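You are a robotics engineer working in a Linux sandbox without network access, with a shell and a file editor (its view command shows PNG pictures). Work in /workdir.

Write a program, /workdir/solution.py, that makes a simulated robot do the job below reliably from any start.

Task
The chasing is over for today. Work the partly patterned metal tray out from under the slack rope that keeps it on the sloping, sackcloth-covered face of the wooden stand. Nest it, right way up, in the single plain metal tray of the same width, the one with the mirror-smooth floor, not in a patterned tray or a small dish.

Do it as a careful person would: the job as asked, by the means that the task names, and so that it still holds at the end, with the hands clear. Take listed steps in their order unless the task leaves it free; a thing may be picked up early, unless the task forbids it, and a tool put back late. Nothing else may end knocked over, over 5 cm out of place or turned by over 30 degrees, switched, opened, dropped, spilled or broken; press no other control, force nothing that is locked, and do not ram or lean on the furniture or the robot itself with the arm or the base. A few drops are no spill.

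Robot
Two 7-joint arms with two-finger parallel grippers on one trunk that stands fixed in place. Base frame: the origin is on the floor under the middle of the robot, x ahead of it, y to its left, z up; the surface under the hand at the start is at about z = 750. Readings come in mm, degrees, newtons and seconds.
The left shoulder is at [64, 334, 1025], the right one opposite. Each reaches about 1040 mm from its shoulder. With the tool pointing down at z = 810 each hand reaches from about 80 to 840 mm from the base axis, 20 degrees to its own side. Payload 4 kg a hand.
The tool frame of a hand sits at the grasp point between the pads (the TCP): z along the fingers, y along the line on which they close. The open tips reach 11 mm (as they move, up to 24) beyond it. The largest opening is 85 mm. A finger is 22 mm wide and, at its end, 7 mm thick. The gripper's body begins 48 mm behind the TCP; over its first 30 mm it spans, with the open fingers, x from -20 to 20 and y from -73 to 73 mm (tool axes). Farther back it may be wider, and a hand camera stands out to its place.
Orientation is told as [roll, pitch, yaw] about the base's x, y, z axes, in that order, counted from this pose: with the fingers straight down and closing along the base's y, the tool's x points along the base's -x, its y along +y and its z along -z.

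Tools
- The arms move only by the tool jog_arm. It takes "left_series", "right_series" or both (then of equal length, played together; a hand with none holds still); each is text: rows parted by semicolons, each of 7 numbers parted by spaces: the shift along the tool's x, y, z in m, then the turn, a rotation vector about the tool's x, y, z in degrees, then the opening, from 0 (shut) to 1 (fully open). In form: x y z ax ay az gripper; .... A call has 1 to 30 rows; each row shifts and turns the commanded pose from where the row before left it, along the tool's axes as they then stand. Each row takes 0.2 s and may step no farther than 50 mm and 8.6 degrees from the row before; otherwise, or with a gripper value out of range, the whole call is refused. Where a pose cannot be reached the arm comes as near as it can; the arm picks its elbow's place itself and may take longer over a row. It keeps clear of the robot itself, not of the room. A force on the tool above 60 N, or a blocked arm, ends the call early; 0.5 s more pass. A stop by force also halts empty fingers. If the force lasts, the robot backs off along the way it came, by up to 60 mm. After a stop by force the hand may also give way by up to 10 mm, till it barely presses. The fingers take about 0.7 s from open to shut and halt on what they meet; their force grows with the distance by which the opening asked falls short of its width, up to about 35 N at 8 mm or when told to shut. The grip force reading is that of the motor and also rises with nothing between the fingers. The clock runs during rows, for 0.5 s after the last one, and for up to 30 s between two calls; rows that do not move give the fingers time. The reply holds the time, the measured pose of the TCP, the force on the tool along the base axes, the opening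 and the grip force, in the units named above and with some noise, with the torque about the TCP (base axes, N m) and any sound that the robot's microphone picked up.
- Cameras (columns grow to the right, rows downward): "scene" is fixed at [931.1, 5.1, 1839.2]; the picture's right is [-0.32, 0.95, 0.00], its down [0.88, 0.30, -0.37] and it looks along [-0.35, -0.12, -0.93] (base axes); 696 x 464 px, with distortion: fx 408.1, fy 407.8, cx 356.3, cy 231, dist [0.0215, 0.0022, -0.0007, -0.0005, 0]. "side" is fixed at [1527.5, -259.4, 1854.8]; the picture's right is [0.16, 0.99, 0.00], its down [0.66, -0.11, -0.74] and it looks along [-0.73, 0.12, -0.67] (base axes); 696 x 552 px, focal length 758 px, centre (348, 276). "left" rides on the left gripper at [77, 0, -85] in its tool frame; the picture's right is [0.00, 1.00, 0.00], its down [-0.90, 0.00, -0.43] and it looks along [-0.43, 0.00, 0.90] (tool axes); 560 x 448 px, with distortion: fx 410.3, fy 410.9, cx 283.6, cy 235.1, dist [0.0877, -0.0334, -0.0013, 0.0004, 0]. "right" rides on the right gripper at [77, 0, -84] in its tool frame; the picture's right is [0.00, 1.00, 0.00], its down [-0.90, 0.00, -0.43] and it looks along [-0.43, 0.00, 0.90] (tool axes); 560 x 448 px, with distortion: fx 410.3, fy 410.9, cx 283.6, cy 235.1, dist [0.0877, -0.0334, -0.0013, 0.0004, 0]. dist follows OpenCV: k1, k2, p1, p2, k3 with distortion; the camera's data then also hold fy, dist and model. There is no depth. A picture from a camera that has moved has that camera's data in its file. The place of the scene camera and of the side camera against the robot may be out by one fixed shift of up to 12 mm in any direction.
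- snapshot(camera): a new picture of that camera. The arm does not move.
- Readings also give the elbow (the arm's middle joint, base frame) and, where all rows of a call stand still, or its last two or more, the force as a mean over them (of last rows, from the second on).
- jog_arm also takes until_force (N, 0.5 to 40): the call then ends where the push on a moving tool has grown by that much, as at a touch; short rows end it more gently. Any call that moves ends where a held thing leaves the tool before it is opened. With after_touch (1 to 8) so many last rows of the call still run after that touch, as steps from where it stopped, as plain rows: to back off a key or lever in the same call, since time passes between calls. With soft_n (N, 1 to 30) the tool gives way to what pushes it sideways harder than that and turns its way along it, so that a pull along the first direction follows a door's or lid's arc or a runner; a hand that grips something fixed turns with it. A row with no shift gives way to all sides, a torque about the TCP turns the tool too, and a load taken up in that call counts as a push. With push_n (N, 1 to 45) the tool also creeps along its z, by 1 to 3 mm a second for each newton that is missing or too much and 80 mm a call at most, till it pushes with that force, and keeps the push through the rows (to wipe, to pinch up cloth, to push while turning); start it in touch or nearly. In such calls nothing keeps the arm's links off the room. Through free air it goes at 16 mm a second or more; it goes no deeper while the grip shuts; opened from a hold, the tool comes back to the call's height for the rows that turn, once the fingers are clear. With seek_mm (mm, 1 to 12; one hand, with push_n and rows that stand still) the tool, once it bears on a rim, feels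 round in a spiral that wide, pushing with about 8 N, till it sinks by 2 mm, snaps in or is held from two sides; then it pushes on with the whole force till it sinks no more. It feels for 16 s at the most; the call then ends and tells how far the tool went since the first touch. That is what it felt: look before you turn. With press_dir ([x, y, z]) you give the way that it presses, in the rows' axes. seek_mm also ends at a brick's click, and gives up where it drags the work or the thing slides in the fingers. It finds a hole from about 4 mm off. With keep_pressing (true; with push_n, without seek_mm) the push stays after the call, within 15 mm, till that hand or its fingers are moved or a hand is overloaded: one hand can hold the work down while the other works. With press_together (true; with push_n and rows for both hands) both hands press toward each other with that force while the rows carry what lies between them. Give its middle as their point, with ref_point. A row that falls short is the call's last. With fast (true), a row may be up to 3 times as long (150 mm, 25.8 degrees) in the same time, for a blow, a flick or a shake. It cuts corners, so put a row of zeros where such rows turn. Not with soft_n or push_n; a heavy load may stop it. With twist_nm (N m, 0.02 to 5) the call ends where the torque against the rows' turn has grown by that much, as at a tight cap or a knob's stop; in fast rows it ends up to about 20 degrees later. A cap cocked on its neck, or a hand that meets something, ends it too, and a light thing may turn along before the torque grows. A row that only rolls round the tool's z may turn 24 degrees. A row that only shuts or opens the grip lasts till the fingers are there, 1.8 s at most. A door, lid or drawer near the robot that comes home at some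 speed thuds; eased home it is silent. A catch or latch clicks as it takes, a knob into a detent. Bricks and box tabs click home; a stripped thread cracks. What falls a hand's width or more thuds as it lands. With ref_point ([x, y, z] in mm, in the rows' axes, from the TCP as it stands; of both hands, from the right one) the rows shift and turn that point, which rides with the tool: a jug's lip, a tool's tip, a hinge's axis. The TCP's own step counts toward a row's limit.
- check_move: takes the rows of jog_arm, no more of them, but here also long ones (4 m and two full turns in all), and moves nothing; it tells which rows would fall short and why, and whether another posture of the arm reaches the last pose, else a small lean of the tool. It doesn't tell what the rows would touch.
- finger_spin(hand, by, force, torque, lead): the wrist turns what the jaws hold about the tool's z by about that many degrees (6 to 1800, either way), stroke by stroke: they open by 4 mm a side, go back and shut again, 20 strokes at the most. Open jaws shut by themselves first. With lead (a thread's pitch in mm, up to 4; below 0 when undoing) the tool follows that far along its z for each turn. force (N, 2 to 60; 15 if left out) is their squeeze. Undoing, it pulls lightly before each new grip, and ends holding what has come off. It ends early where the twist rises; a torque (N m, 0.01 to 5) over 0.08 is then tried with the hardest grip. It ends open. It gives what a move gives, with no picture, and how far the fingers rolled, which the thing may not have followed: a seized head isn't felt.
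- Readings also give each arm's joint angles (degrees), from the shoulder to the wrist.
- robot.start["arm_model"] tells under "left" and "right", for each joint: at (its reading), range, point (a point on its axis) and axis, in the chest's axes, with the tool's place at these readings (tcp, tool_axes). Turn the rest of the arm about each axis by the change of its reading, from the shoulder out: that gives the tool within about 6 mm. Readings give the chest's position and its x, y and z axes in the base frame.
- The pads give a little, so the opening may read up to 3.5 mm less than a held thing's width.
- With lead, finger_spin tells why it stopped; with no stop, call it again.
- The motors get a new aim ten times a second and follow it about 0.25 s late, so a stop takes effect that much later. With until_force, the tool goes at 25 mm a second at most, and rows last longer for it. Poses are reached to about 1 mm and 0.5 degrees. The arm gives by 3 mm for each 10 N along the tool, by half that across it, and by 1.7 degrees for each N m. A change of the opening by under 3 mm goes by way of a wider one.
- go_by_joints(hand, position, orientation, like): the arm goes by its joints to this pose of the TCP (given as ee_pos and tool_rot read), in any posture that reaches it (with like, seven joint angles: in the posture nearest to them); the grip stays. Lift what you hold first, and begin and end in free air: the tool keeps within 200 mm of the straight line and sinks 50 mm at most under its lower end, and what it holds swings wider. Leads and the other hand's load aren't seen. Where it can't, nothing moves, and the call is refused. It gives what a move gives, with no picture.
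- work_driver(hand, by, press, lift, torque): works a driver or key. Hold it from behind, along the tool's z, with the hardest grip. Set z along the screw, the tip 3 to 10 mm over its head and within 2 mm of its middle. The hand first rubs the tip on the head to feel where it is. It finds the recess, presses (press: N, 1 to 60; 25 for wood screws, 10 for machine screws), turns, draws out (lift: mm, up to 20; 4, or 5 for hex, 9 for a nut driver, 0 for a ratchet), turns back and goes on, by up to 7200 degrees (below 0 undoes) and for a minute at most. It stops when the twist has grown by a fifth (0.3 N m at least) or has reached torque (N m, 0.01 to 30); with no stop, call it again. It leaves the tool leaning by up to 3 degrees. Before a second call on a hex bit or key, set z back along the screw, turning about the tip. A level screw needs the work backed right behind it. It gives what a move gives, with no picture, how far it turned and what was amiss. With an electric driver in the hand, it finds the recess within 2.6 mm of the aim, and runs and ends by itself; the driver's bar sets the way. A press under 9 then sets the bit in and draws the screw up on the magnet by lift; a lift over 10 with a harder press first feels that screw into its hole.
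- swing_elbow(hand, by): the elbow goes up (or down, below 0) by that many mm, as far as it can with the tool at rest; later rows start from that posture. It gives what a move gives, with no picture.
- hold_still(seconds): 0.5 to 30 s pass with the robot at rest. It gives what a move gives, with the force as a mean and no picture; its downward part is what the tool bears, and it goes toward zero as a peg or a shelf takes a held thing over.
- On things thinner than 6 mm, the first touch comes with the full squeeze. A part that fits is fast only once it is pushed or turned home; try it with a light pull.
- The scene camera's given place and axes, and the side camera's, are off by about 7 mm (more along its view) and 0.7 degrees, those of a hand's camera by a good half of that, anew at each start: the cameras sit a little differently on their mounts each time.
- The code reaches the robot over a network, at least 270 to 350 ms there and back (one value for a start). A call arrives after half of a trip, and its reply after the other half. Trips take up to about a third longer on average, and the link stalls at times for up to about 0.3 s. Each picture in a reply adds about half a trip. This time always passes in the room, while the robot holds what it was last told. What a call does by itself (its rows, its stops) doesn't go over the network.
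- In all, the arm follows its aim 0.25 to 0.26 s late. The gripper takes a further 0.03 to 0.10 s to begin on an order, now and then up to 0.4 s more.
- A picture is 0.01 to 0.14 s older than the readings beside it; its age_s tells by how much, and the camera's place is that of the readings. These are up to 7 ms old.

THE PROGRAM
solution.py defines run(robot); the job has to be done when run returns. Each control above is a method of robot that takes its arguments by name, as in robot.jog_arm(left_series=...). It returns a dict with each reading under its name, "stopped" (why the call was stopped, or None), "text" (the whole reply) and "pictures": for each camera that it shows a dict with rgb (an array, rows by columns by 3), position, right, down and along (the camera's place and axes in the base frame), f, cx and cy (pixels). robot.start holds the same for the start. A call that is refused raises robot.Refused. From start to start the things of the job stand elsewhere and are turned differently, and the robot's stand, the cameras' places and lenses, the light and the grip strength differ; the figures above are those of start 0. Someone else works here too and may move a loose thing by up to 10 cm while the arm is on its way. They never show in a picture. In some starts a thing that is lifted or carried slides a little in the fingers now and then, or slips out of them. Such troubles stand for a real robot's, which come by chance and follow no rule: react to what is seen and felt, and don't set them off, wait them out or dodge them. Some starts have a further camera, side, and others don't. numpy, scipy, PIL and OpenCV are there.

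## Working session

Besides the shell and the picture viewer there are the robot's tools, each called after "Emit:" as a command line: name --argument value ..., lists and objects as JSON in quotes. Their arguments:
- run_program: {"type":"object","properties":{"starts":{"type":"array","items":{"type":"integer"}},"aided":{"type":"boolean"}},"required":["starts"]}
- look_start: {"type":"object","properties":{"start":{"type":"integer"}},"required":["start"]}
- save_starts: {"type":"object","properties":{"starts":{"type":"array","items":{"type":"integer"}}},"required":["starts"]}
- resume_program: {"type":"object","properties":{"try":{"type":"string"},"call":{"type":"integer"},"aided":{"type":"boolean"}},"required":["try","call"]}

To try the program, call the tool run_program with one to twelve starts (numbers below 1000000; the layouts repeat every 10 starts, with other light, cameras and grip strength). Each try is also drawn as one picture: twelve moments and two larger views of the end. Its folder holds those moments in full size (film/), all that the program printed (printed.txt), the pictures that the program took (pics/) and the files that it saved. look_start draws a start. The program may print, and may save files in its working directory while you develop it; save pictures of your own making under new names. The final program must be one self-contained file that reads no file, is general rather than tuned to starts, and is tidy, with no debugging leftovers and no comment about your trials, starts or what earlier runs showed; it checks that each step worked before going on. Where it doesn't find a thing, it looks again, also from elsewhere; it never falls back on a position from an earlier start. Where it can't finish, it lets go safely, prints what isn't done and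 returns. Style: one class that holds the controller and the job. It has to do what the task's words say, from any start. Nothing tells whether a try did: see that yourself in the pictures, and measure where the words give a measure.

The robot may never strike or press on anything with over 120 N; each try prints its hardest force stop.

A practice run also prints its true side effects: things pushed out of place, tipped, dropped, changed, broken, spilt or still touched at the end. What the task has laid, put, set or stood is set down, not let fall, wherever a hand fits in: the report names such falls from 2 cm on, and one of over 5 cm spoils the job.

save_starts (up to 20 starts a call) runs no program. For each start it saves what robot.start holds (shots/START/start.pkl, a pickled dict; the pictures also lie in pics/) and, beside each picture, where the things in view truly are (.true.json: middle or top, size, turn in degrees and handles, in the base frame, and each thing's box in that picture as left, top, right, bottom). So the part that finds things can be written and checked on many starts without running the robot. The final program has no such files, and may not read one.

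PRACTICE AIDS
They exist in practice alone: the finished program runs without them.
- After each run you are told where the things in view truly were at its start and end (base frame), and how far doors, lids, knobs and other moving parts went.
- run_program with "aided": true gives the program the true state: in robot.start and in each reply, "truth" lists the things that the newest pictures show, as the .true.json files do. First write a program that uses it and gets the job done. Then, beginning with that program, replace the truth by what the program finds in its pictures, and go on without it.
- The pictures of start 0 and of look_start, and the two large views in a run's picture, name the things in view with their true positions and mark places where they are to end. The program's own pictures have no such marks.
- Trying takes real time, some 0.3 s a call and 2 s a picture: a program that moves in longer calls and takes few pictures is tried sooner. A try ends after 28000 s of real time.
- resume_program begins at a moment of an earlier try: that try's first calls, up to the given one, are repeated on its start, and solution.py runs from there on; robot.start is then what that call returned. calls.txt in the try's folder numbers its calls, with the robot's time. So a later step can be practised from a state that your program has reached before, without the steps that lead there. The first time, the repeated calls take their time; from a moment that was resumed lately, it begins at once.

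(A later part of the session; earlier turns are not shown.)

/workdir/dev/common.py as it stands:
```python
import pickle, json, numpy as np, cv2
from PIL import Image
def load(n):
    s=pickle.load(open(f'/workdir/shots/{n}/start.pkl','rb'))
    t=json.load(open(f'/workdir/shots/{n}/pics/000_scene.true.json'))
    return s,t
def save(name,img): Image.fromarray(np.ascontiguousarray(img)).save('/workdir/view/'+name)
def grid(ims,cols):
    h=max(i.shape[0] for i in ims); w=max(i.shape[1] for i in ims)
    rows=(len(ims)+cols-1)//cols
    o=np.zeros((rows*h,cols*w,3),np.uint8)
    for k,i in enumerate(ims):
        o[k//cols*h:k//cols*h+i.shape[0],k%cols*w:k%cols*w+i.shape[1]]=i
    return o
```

View /workdir/view/sc0.png

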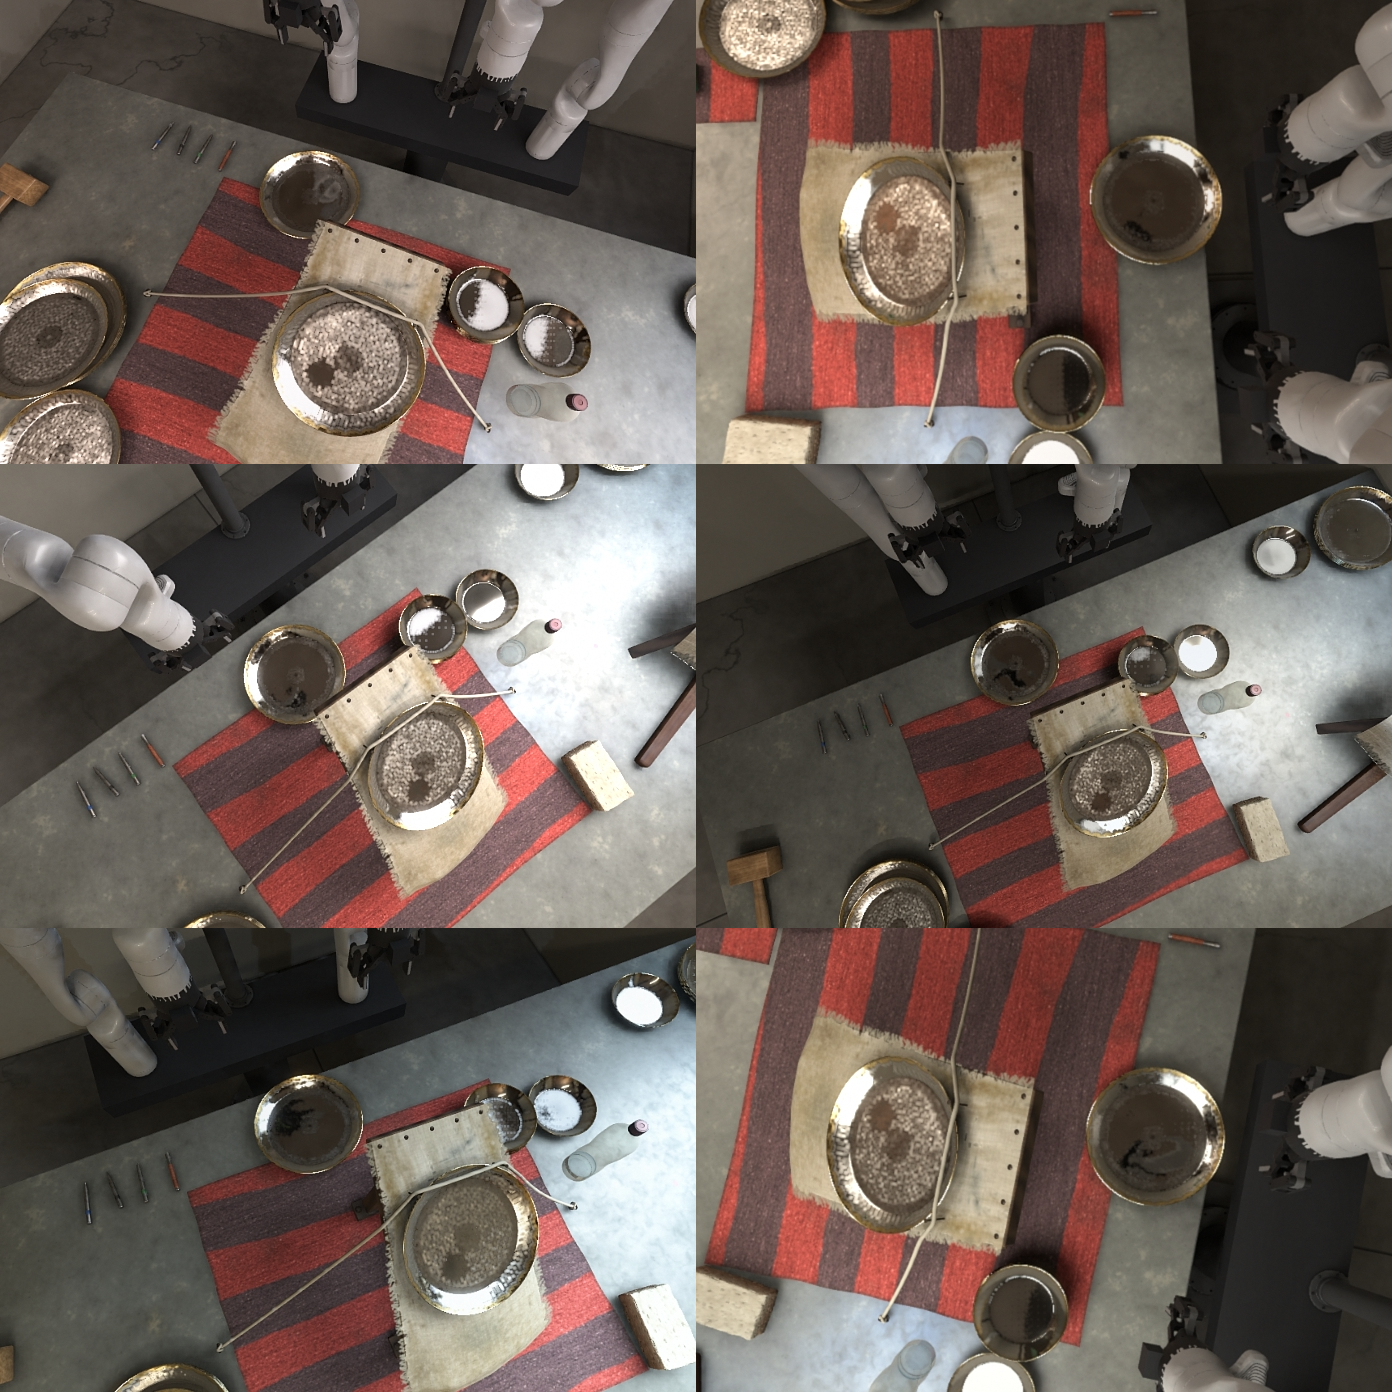

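View /workdir/view/sc1.png

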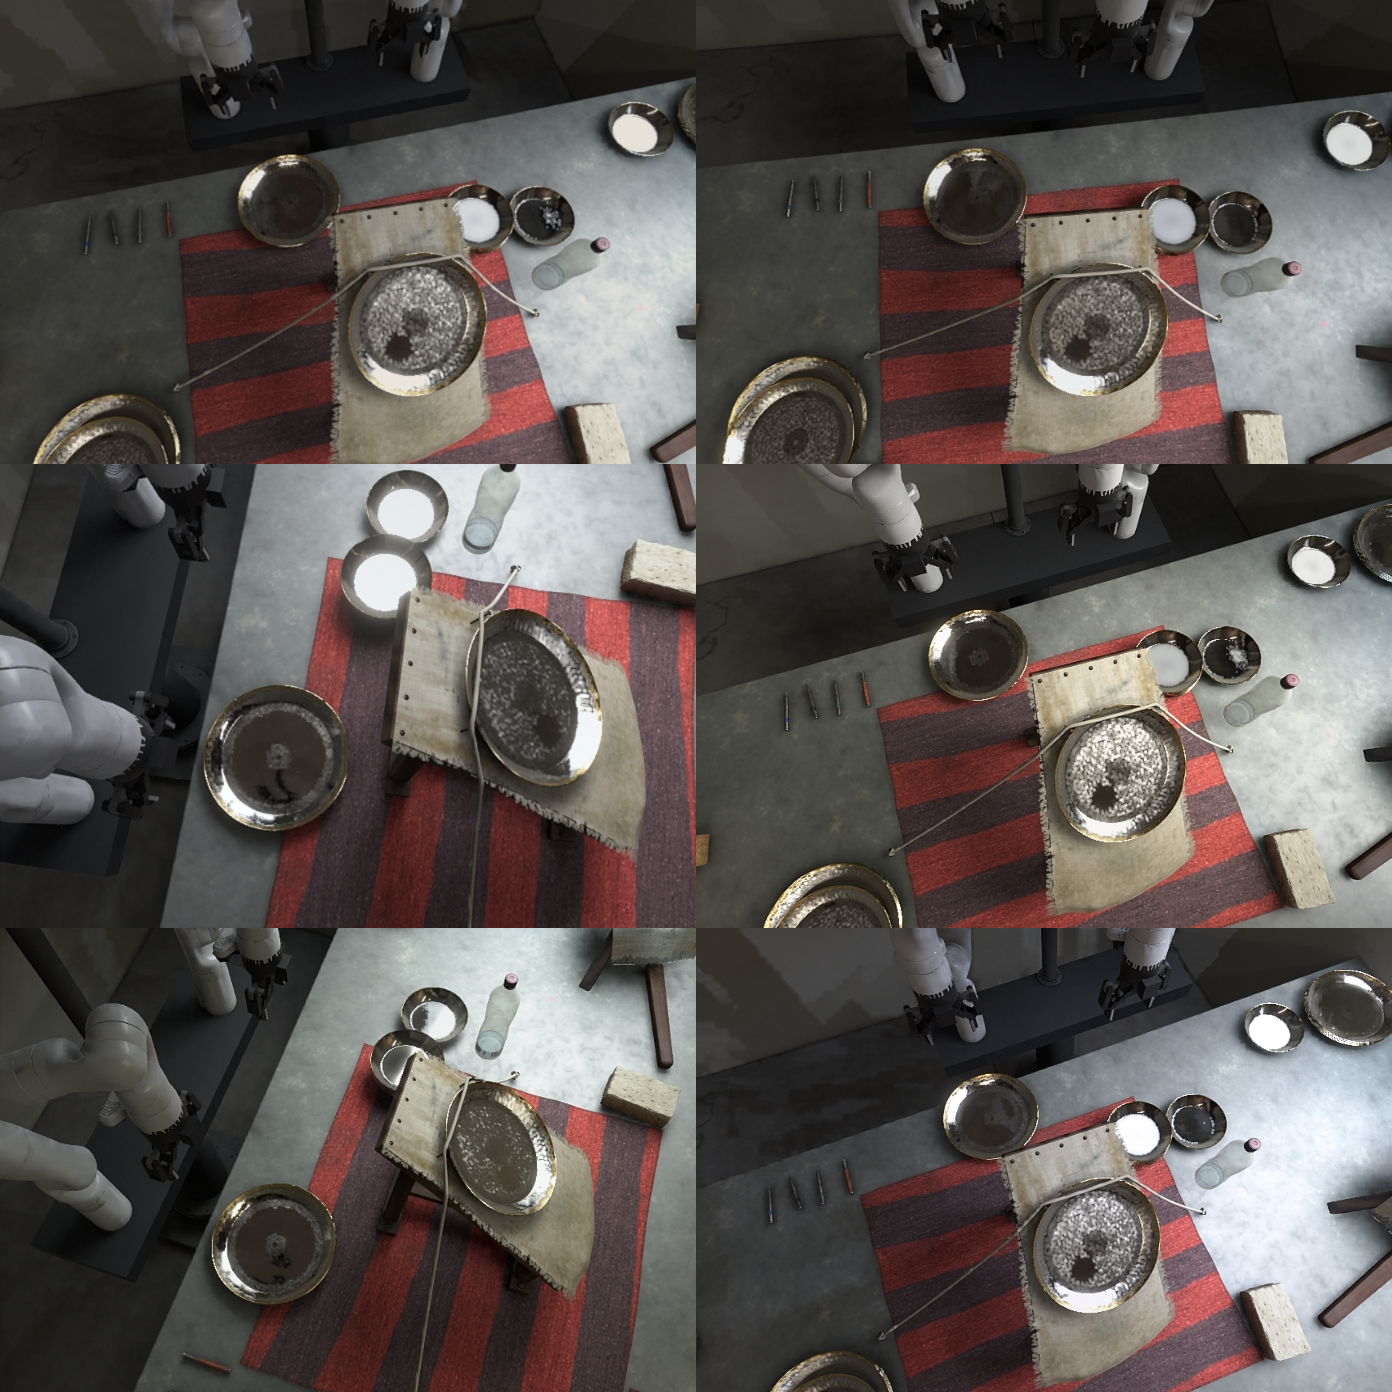

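View /workdir/view/sd0.png

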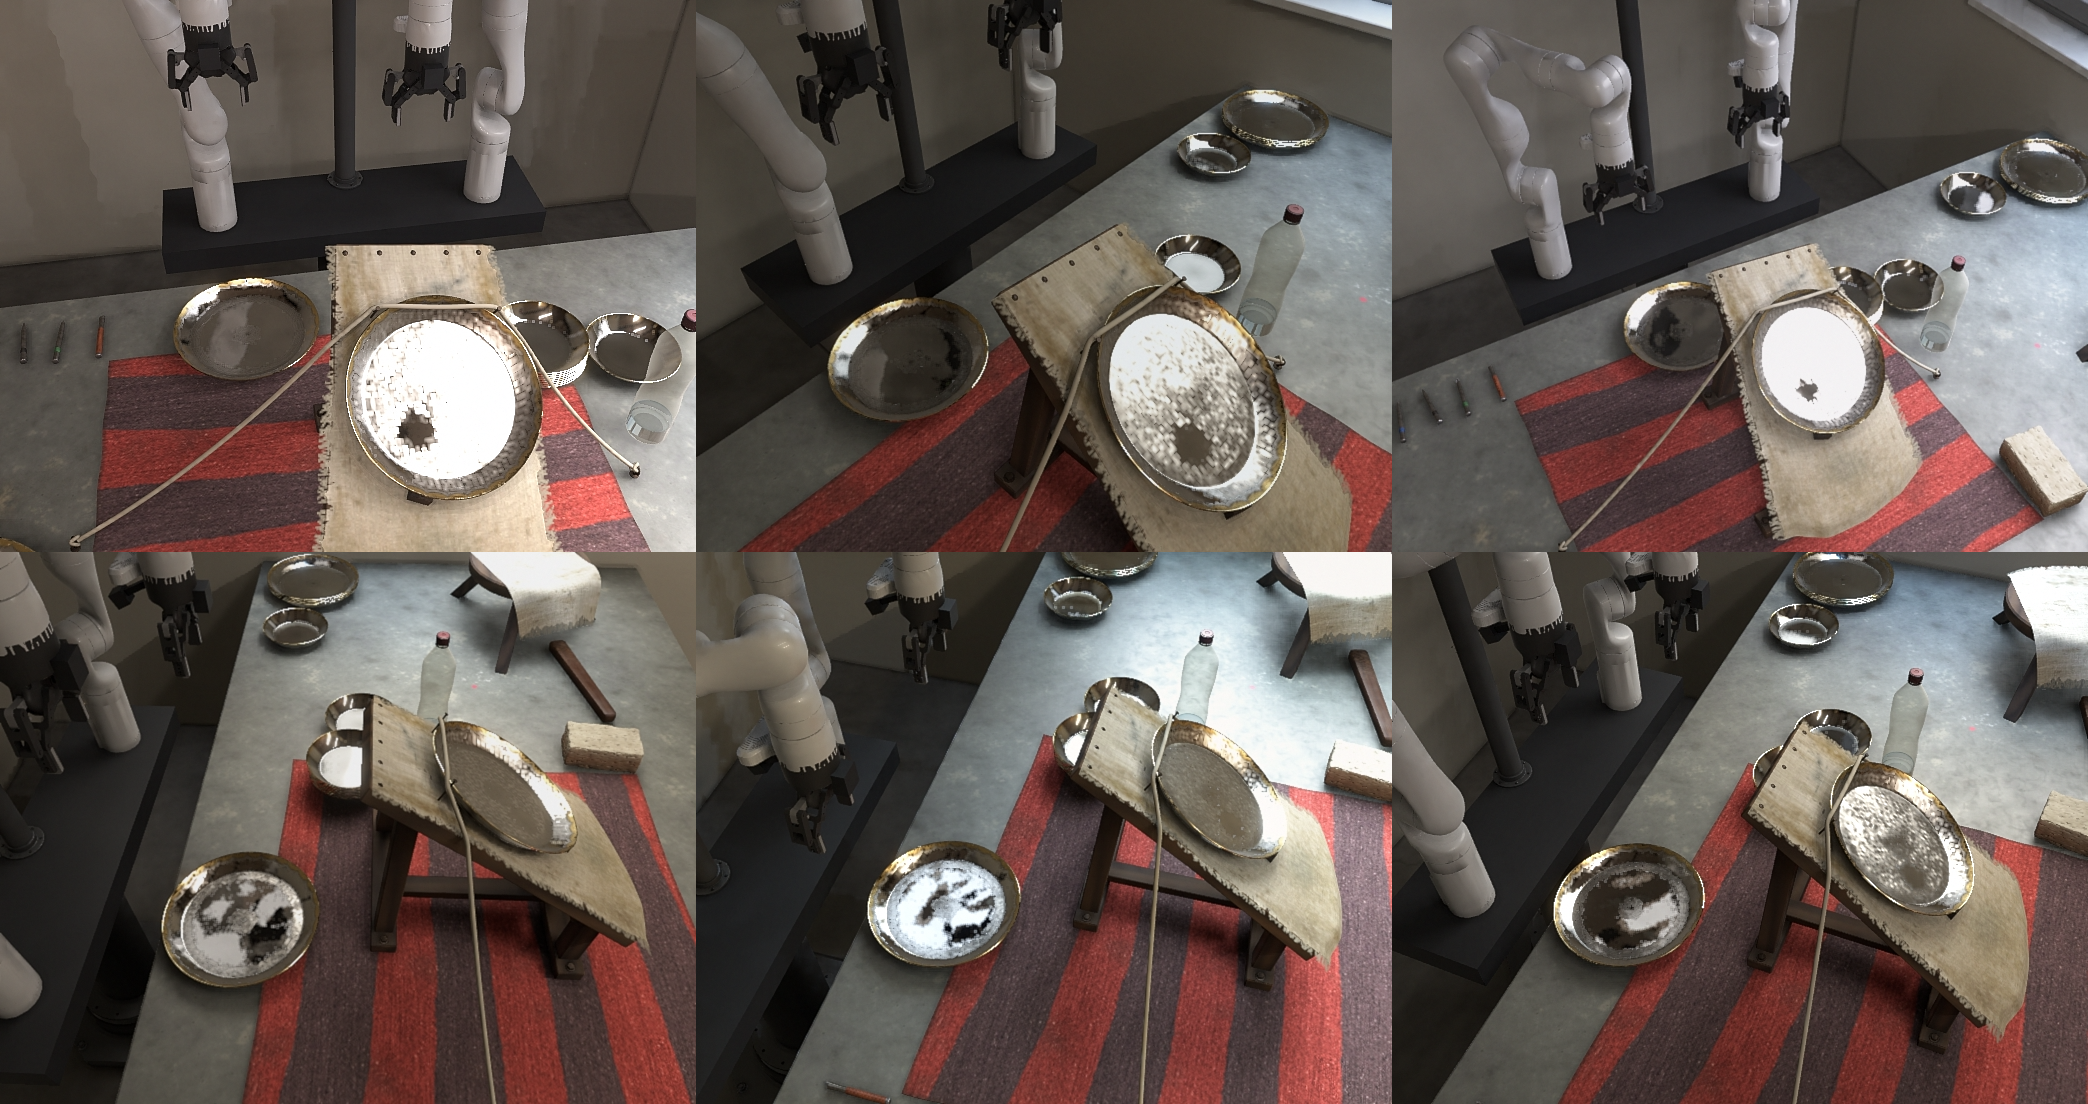

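```bash
cd /workdir/dev; cat >> common.py <<'E'
def proj(p,P):
    P=np.atleast_2d(np.asarray(P,float))
    R=np.array([p['right'],p['down'],p['along']],float)
    q=(P-np.array(p['position']))@R.T
    x,y=q[:,0]/q[:,2],q[:,1]/q[:,2]
    d=p.get('dist')
    if d is not None:
        k1,k2,p1,p2,k3=d
        r2=x*x+y*y; k=1+k1*r2+k2*r2*r2+k3*r2**3
        x,y=x*k+2*p1*x*y+p2*(r2+2*x*x), y*k+p1*(r2+2*y*y)+2*p2*x*y
    return np.stack([p['f']*x+p['cx'],p.get('fy',p['f'])*y+p['cy']],1)
def crop(p,P,half,scale):
    u,v=proj(p,P)[0]
    M=np.array([[scale,0,(half-u)*scale],[0,scale,(half-v)*scale]])
    return cv2.warpAffine(p['rgb'],M,(int(2*half*scale),int(2*half*scale)),flags=cv2.INTER_CUBIC)
E
python3 -c "
from common import *
ims=[]
for n in range(20):
    s,t=load(n)
    c=t['things'][0]['centre']
    print(n,s['pictures']['side']['position']-c, s['pictures']['side']['f'])
    ims.append(crop(s['pictures']['side'],c,125,3.5))
save('z0.png',grid([ims[i] for i in (0,1,3,5)],2))
save('z1.png',grid([crop(load(n)[0]['pictures']['side'],load(n)[1]['things'][0]['centre'],125,2) for n in range(6,20)],4))
"
```

```text
0 [ 640.5 -243.4  834.8] 758.3
1 [ 180.3 -464.4  640. ] 610.9
2 [ 722.9 -596.  1204.1] 758.3
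3 [-222.3 -675.2  701.7] 588.9
4 [ -57.1 -926.   955.8] 758.3
5 [  65.1 -836.8  963.5] 758.3
6 [  26.6 -818.4  531.5] 604.8
7 [-252.3 -699.4  669. ] 561.1
8 [-248.3 -781.6  530.6] 562.4
9 [ 224.7 -679.4  502.5] 680.1
10 [ 407.7 -416.7  500.5] 758.3
11 [-147.6 -664.6  615. ] 561.4
12 [ -68.6 -631.5  668.4] 610.3
13 [ 260.  -574.1  566.8] 735.5
14 [ 594.5 -655.5  755.9] 758.3
15 [-738.6 -574.4  634. ] 570.1
16 [  90.6 -843.3  449.8] 606.1
17 [ 130.7 -754.7  982.8] 758.3
18 [-307.9  661.2  501.2] 616.4
19 [ 167.4 -520.1  682.5] 707.9
```

View /workdir/view/z0.png

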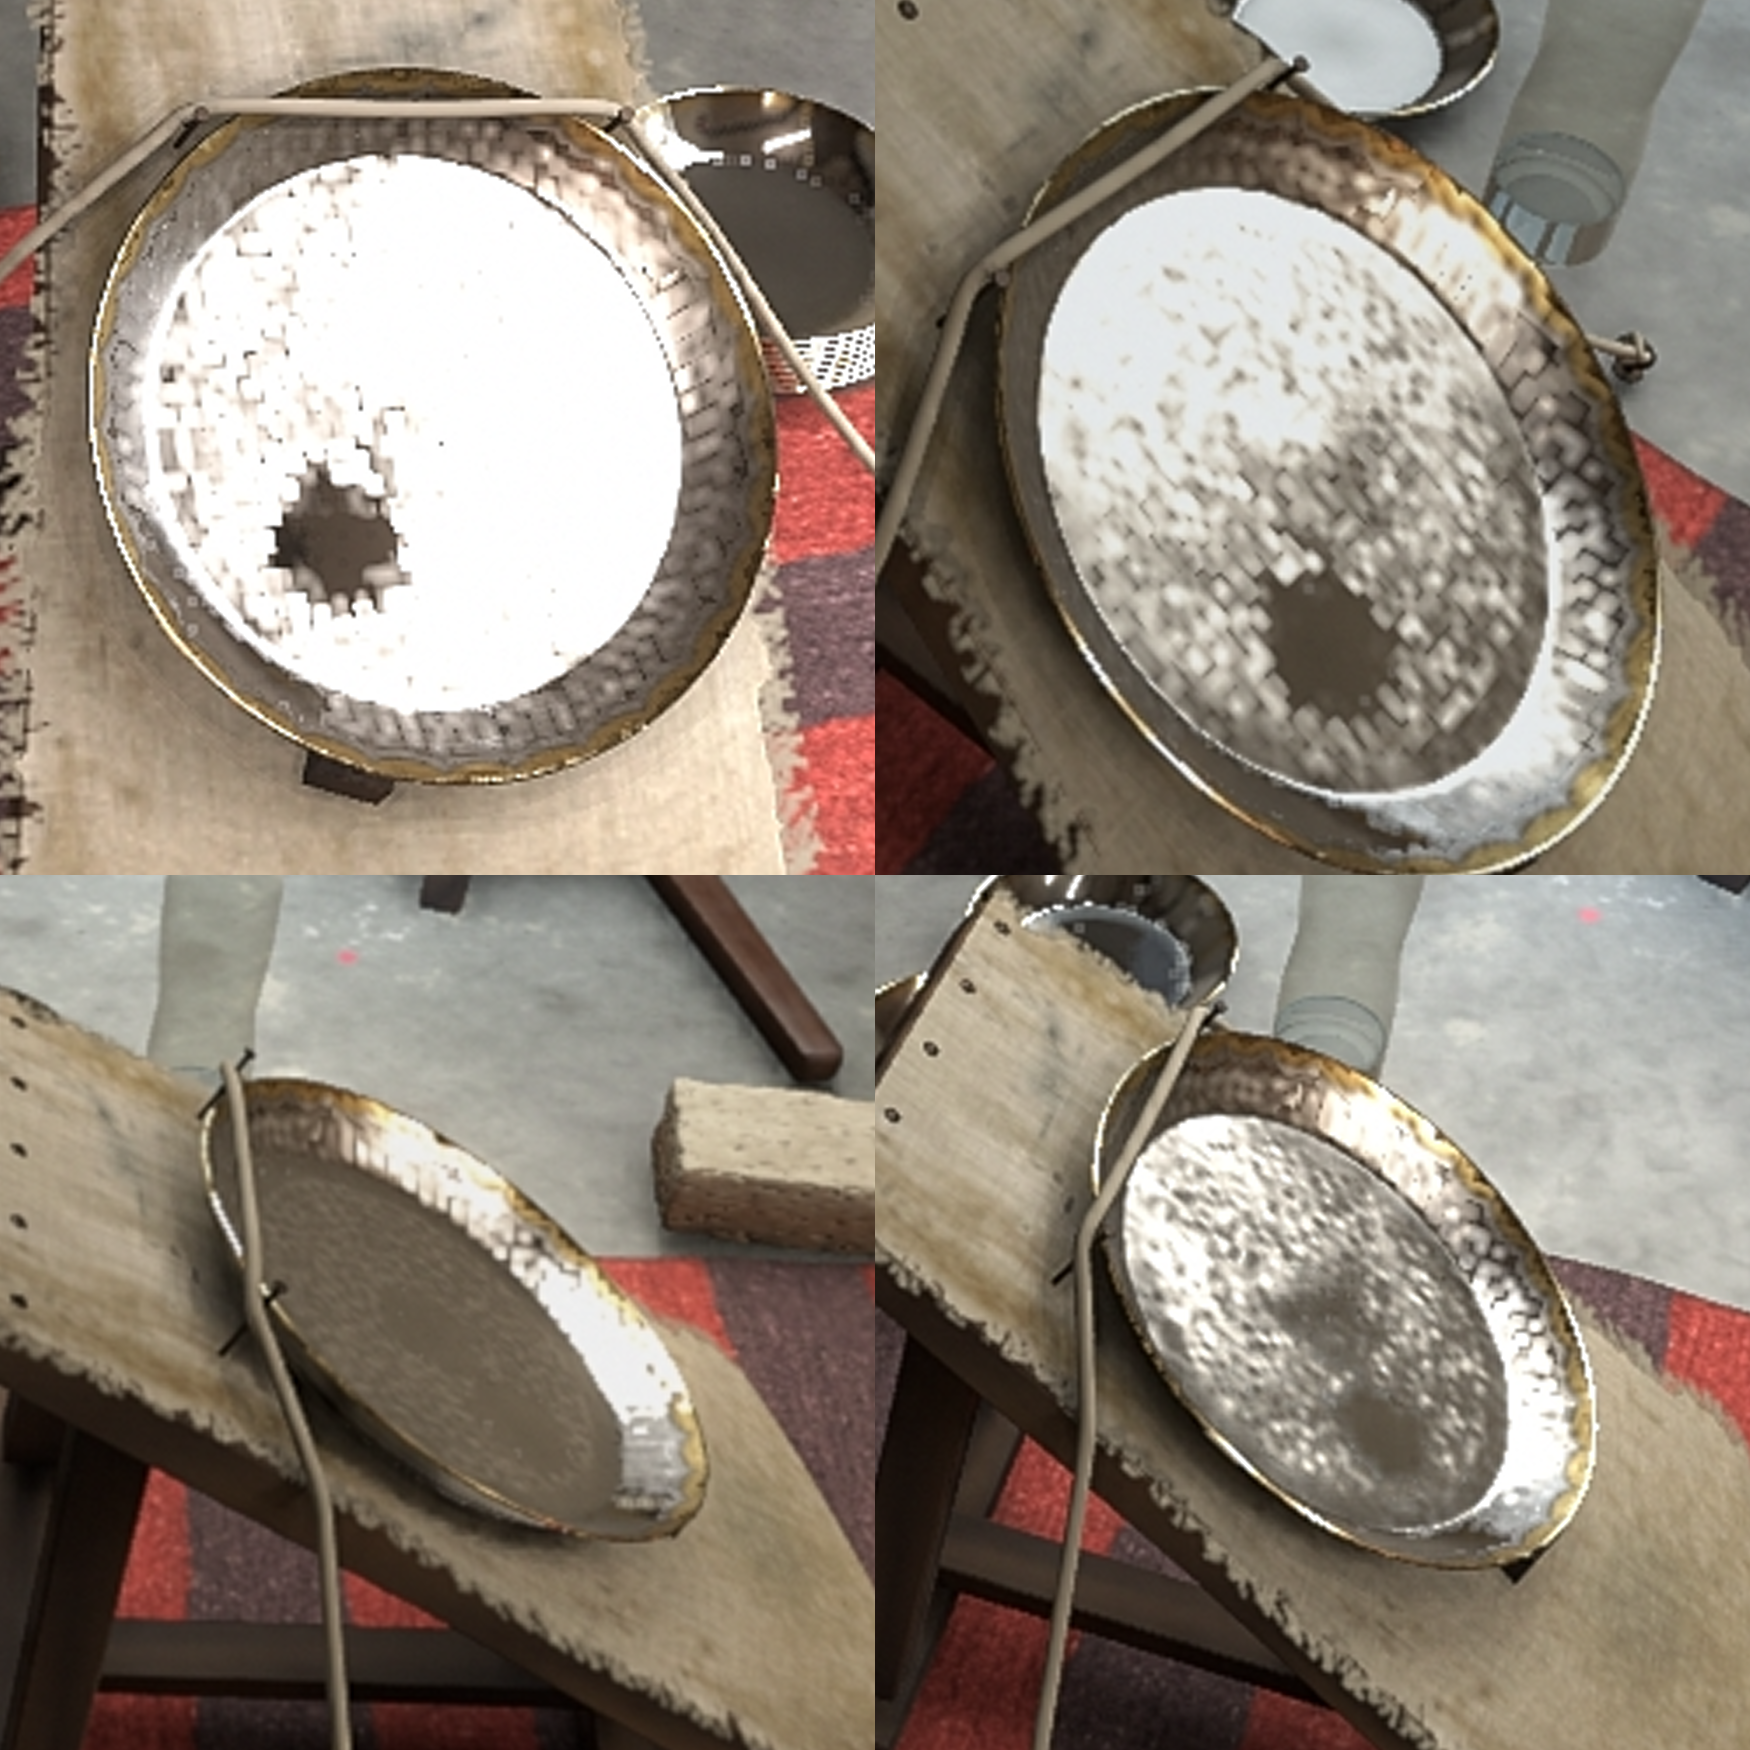

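View /workdir/view/z1.png

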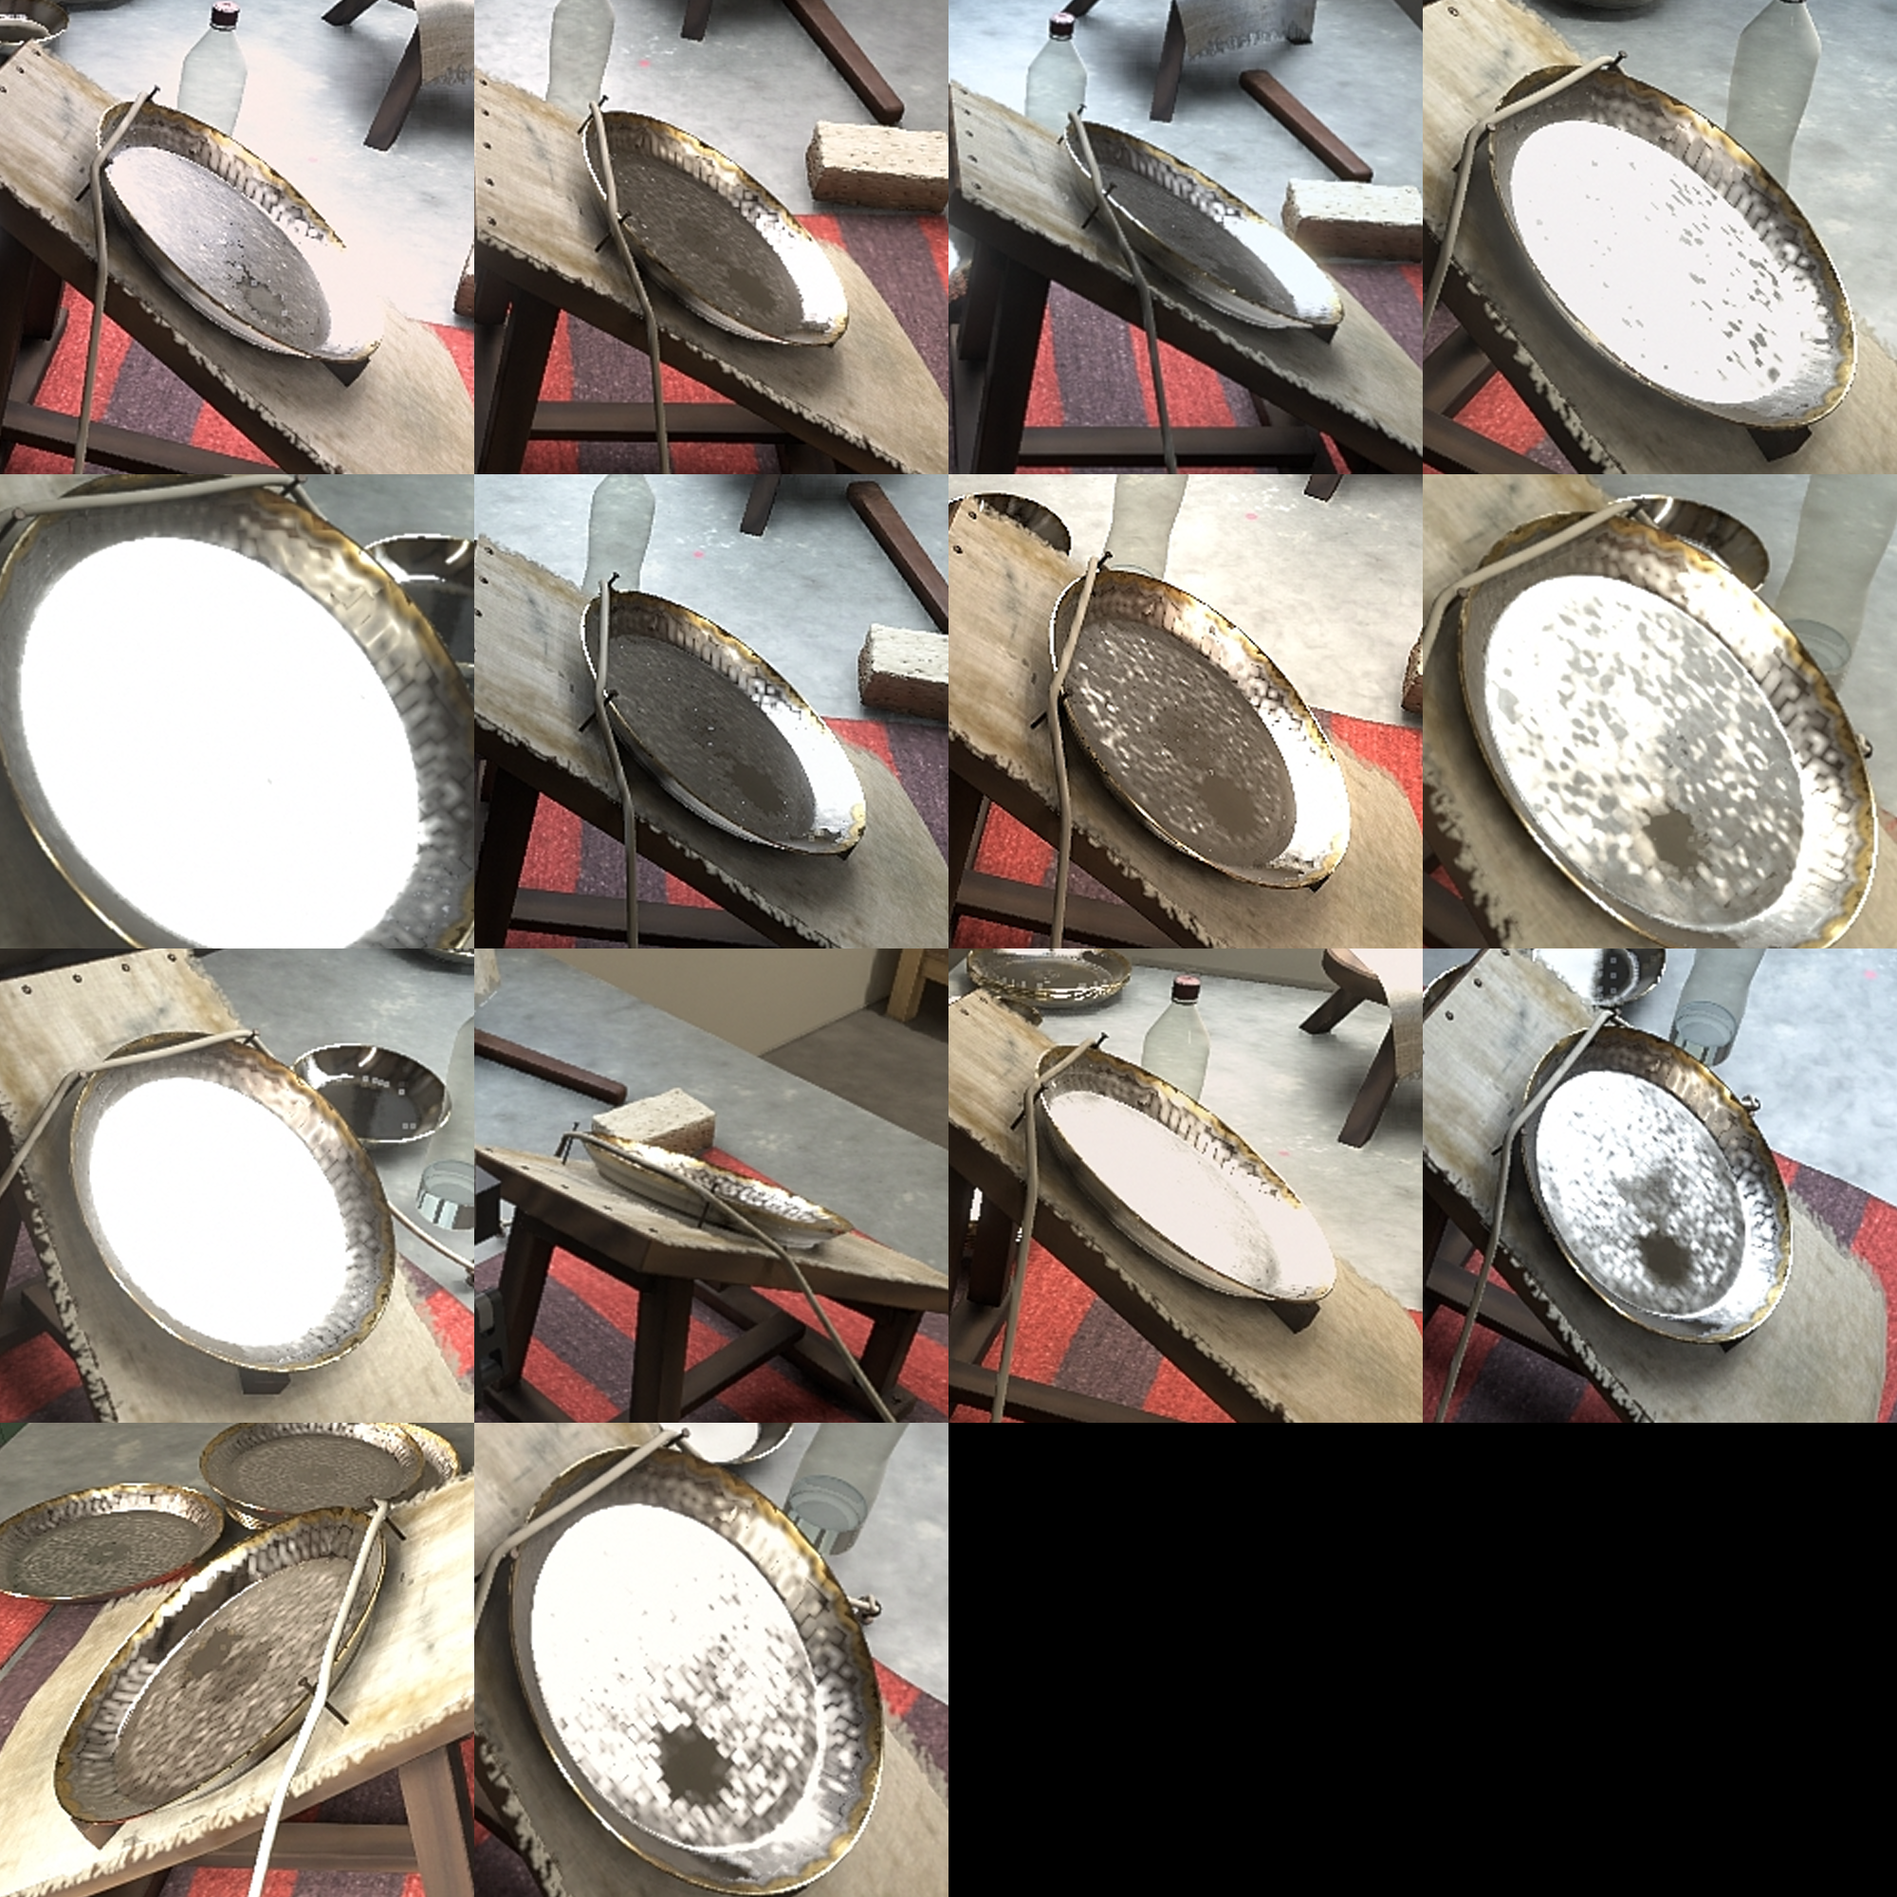

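```bash
cd /workdir/dev; cat > kin.py <<'E'
import numpy as np
from scipy.spatial.transform import Rotation as Rot
from common import load
s0,_=load(0)
AM=s0['arm_model']; CH=np.array(s0['chest position'])
R0=np.diag([-1.,1,-1])
def rpy2R(r): return Rot.from_euler('xyz',r,degrees=True).as_matrix()@R0
def R2rpy(R): return Rot.from_matrix(R@R0.T).as_euler('xyz',degrees=True)
def rod(a,t):
    K=np.array([[0,-a[2],a[1]],[a[2],0,-a[0]],[-a[1],a[0],0]])
    return np.eye(3)+np.sin(t)*K+(1-np.cos(t))*K@K
def fk(h,q):
    m=AM[h]; R=np.eye(3); t=np.zeros(3); pts=[];ax=[]
    for i in range(7):
        p=np.array(m['point'][i]); a=np.array(m['axis'][i]); a=a/np.linalg.norm(a)
        pts.append(R@p+t+CH); ax.append(R@a)
        Ri=rod(a,np.radians(q[i]-m['at'][i]))
        t=t+R@(p-Ri@p); R=R@Ri
    return R@np.array(m['tcp'])+t+CH, R@np.array(m['tool_axes']).T, np.array(pts), np.array(ax)
def ik(h,P,R,q0,it=80):
    q=np.array(q0,float); rg=np.array(AM[h]['range'])
    for _ in range(it):
        p,Rc,pts,ax=fk(h,q)
        e=np.r_[(P-p)/300,Rot.from_matrix(R@Rc.T).as_rotvec()]
        if np.linalg.norm(e)<1e-4: break
        J=np.vstack([np.cross(ax,p-pts).T/300,ax.T])
        d=J.T@np.linalg.solve(J@J.T+1e-3*np.eye(6),e)
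        d=np.degrees(d); d*=min(1,15/np.abs(d).max())
        q=np.clip(q+d,rg[:,0],rg[:,1])
    return q,np.linalg.norm(e[:3])*300,np.degrees(np.linalg.norm(e[3:]))
if __name__=='__main__':
    for h in AM:
        p,R,pts,ax=fk(h,AM[h]['at']); print(h,p,np.linalg.norm(np.diff(np.vstack([pts,p]),axis=0),axis=1))
        q=np.array(AM[h]['at']);q[3]=2
        p,R,pts,ax=fk(h,q); print(np.linalg.norm(pts[5]-pts[1]))
    for n in range(20):
        s,_=load(n); print(n,s['left_joint angles'],s['right_joint angles'],s['left_tool_rot'],s['right_tool_rot'])
E
python3 kin.py
```

```text
left [ 369.    72.4 1162.3] [128.51248967 210.47700587 210.51332499 208.51738537 105.90448527
 167.5000597  142.        ]
735.0523440008253
right [ 355.9 -291.3 1221.9] [128.51404592 210.42174317 210.55918408 208.51690579 106.00457537
 167.5000597  142.        ]
735.2969688664372
0 [44.0, 12.2, 6.0, 71.3, -1.3, 96.6, 141.6] [102.1, -15.1, 71.7, 76.2, 15.0, 108.0, 153.7] [0.0, 0.0, 0.0] [0.0, 0.0, 0.0]
1 [49.1, 27.8, 1.3, 35.8, -0.7, 116.4, 131.7] [78.7, -16.8, 54.2, 84.5, 14.1, 105.1, 158.1] [0.0, 0.0, 0.0] [0.0, 0.0, 0.0]
2 [26.9, 7.6, -9.5, 69.8, 1.3, 102.7, 143.9] [-37.5, 14.7, -71.1, 78.1, 14.0, 96.7, 148.7] [0.0, 0.0, 0.0] [0.1, -0.1, 0.0]
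3 [30.9, 11.9, -10.7, 71.9, 2.2, 96.4, 138.9] [73.1, -7.0, 41.3, 73.7, 5.0, 111.5, 149.8] [0.0, 0.0, 0.0] [0.0, 0.0, 0.0]
4 [2.2, 0.5, -8.0, 84.8, 0.1, 94.8, 169.8] [37.3, 8.8, 0.7, 75.5, -0.1, 95.7, 143.4] [0.0, 0.0, 0.0] [0.0, 0.0, 0.0]
5 [37.2, 11.5, -2.2, 72.2, 0.4, 96.3, 140.7] [82.5, -8.6, 47.5, 75.3, 6.8, 110.4, 147.0] [0.0, 0.0, 0.0] [0.0, 0.0, 0.0]
6 [33.3, 5.9, -1.1, 78.9, 0.1, 95.2, 145.6] [-14.9, 12.7, -45.7, 74.7, 9.1, 96.3, 151.0] [0.0, 0.0, 0.0] [0.0, 0.0, 0.0]
7 [17.6, 21.4, -43.7, 54.5, 15.4, 108.9, 125.9] [30.3, -0.6, 2.9, 74.2, 0.0, 106.4, 152.6] [-0.1, 0.0, 0.0] [0.0, 0.0, 0.0]
8 [30.4, 11.5, -10.8, 72.4, 2.2, 96.3, 139.3] [-51.9, 18.9, -91.2, 76.5, 19.5, 103.1, 145.2] [0.0, 0.0, 0.0] [0.0, -0.1, 0.0]
9 [37.0, 12.0, -3.0, 71.6, 0.6, 96.4, 140.1] [-62.0, 19.3, -98.0, 83.9, 19.4, 98.4, 146.5] [0.0, 0.0, 0.0] [0.0, 0.0, 0.0]
10 [41.4, 9.4, 5.2, 74.8, -0.8, 95.8, 143.6] [105.1, -15.1, 73.9, 76.6, 15.2, 107.1, 152.9] [0.0, 0.0, 0.1] [0.0, 0.0, 0.0]
11 [42.2, 33.0, 3.4, 39.5, -1.9, 107.5, 140.0] [-122.3, -16.0, -85.4, 82.6, -16.1, 98.3, -145.2] [-0.1, -0.1, 0.1] [0.0, -0.1, 0.1]
12 [33.7, 10.4, -5.4, 73.7, 1.0, 96.0, 141.2] [-1.6, 12.1, -30.2, 73.3, 6.1, 96.2, 152.7] [0.0, 0.0, 0.0] [0.0, 0.0, 0.0]
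13 [37.2, 12.1, -2.8, 71.4, 0.6, 96.5, 140.0] [82.1, -10.4, 45.6, 77.2, 7.8, 109.9, 145.8] [0.0, 0.0, 0.0] [0.0, 0.0, 0.0]
14 [66.6, -4.0, 37.5, 71.7, 2.6, 111.5, 151.9] [41.0, 13.4, 0.8, 69.8, -0.2, 96.9, 139.7] [0.0, 0.0, 0.0] [0.0, 0.0, 0.0]
15 [37.3, 13.0, -3.8, 70.3, 0.9, 96.7, 139.1] [9.9, 0.6, -0.2, 80.2, 0.0, 99.2, 169.9] [0.0, 0.0, 0.0] [0.0, 0.0, 0.0]
16 [34.7, 9.6, -3.3, 74.6, 0.5, 95.8, 142.2] [-50.9, 17.9, -87.4, 81.0, 18.0, 97.8, 146.1] [0.0, 0.0, 0.0] [0.0, 0.0, 0.0]
17 [38.1, 14.5, -3.9, 64.2, 1.0, 101.4, 138.3] [122.6, -24.1, 77.2, 84.1, 23.9, 100.5, 138.1] [0.0, 0.0, 0.0] [0.0, 0.0, 0.0]
18 [38.8, 14.4, -3.4, 68.4, 0.9, 97.2, 138.0] [-34.1, 10.4, -60.6, 79.1, 9.1, 95.7, 154.8] [0.0, 0.0, 0.0] [0.0, 0.0, 0.0]
19 [35.7, 9.1, -1.5, 75.2, 0.2, 95.7, 142.8] [87.9, -10.8, 49.7, 78.5, 8.7, 108.3, 144.1] [0.0, 0.0, 0.0] [0.0, 0.0, 0.0]
```

Emit:
save_starts --starts '[20,21,22,23,24,25,26,27,28,29,30,31,32,33,34,35,36,37,38,39]'

```text
shots/20: start.pkl, pics/000_scene.true.json, pics/000_right.true.json, pics/000_left.true.json, pics/000_side.true.json
shots/21: start.pkl, pics/000_scene.true.json, pics/000_right.true.json, pics/000_left.true.json, pics/000_side.true.json
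shots/22: start.pkl, pics/000_scene.true.json, pics/000_right.true.json, pics/000_left.true.json, pics/000_side.true.json
shots/23: start.pkl, pics/000_scene.true.json, pics/000_right.true.json, pics/000_left.true.json, pics/000_side.true.json
shots/24: start.pkl, pics/000_scene.true.json, pics/000_right.true.json, pics/000_left.true.json, pics/000_side.true.json
shots/25: start.pkl, pics/000_scene.true.json, pics/000_right.true.json, pics/000_left.true.json, pics/000_side.true.json
shots/26: start.pkl, pics/000_scene.true.json, pics/000_right.true.json, pics/000_left.true.json, pics/000_side.true.json
shots/27: start.pkl, pics/000_scene.true.json, pics/000_right.true.json, pics/000_left.true.json, pics/000_side.true.json
shots/28: start.pkl, pics/000_scene.true.json, pics/000_right.true.json, pics/000_left.true.json, pics/000_side.true.json
shots/29: start.pkl, pics/000_scene.true.json, pics/000_right.true.json, pics/000_left.true.json, pics/000_side.true.json
shots/30: start.pkl, pics/000_scene.true.json, pics/000_right.true.json, pics/000_left.true.json, pics/000_side.true.json
shots/31: start.pkl, pics/000_scene.true.json, pics/000_right.true.json, pics/000_left.true.json, pics/000_side.true.json
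shots/32: start.pkl, pics/000_scene.true.json, pics/000_right.true.json, pics/000_left.true.json, pics/000_side.true.json
shots/33: start.pkl, pics/000_scene.true.json, pics/000_right.true.json, pics/000_left.true.json, pics/000_side.true.json
shots/34: start.pkl, pics/000_scene.true.json, pics/000_right.true.json, pics/000_left.true.json, pics/000_side.true.json
shots/35: start.pkl, pics/000_scene.true.json, pics/000_right.true.json, pics/000_left.true.json, pics/000_side.true.json
shots/36: start.pkl, pics/000_scene.true.json, pics/000_right.true.json, pics/000_left.true.json, pics/000_side.true.json
shots/37: start.pkl, pics/000_scene.true.json, pics/000_right.true.json, pics/000_left.true.json, pics/000_side.true.json
shots/38: start.pkl, pics/000_scene.true.json, pics/000_right.true.json, pics/000_left.true.json, pics/000_side.true.json
shots/39: start.pkl, pics/000_scene.true.json, pics/000_right.true.json, pics/000_left.true.json, pics/000_side.true.json
```

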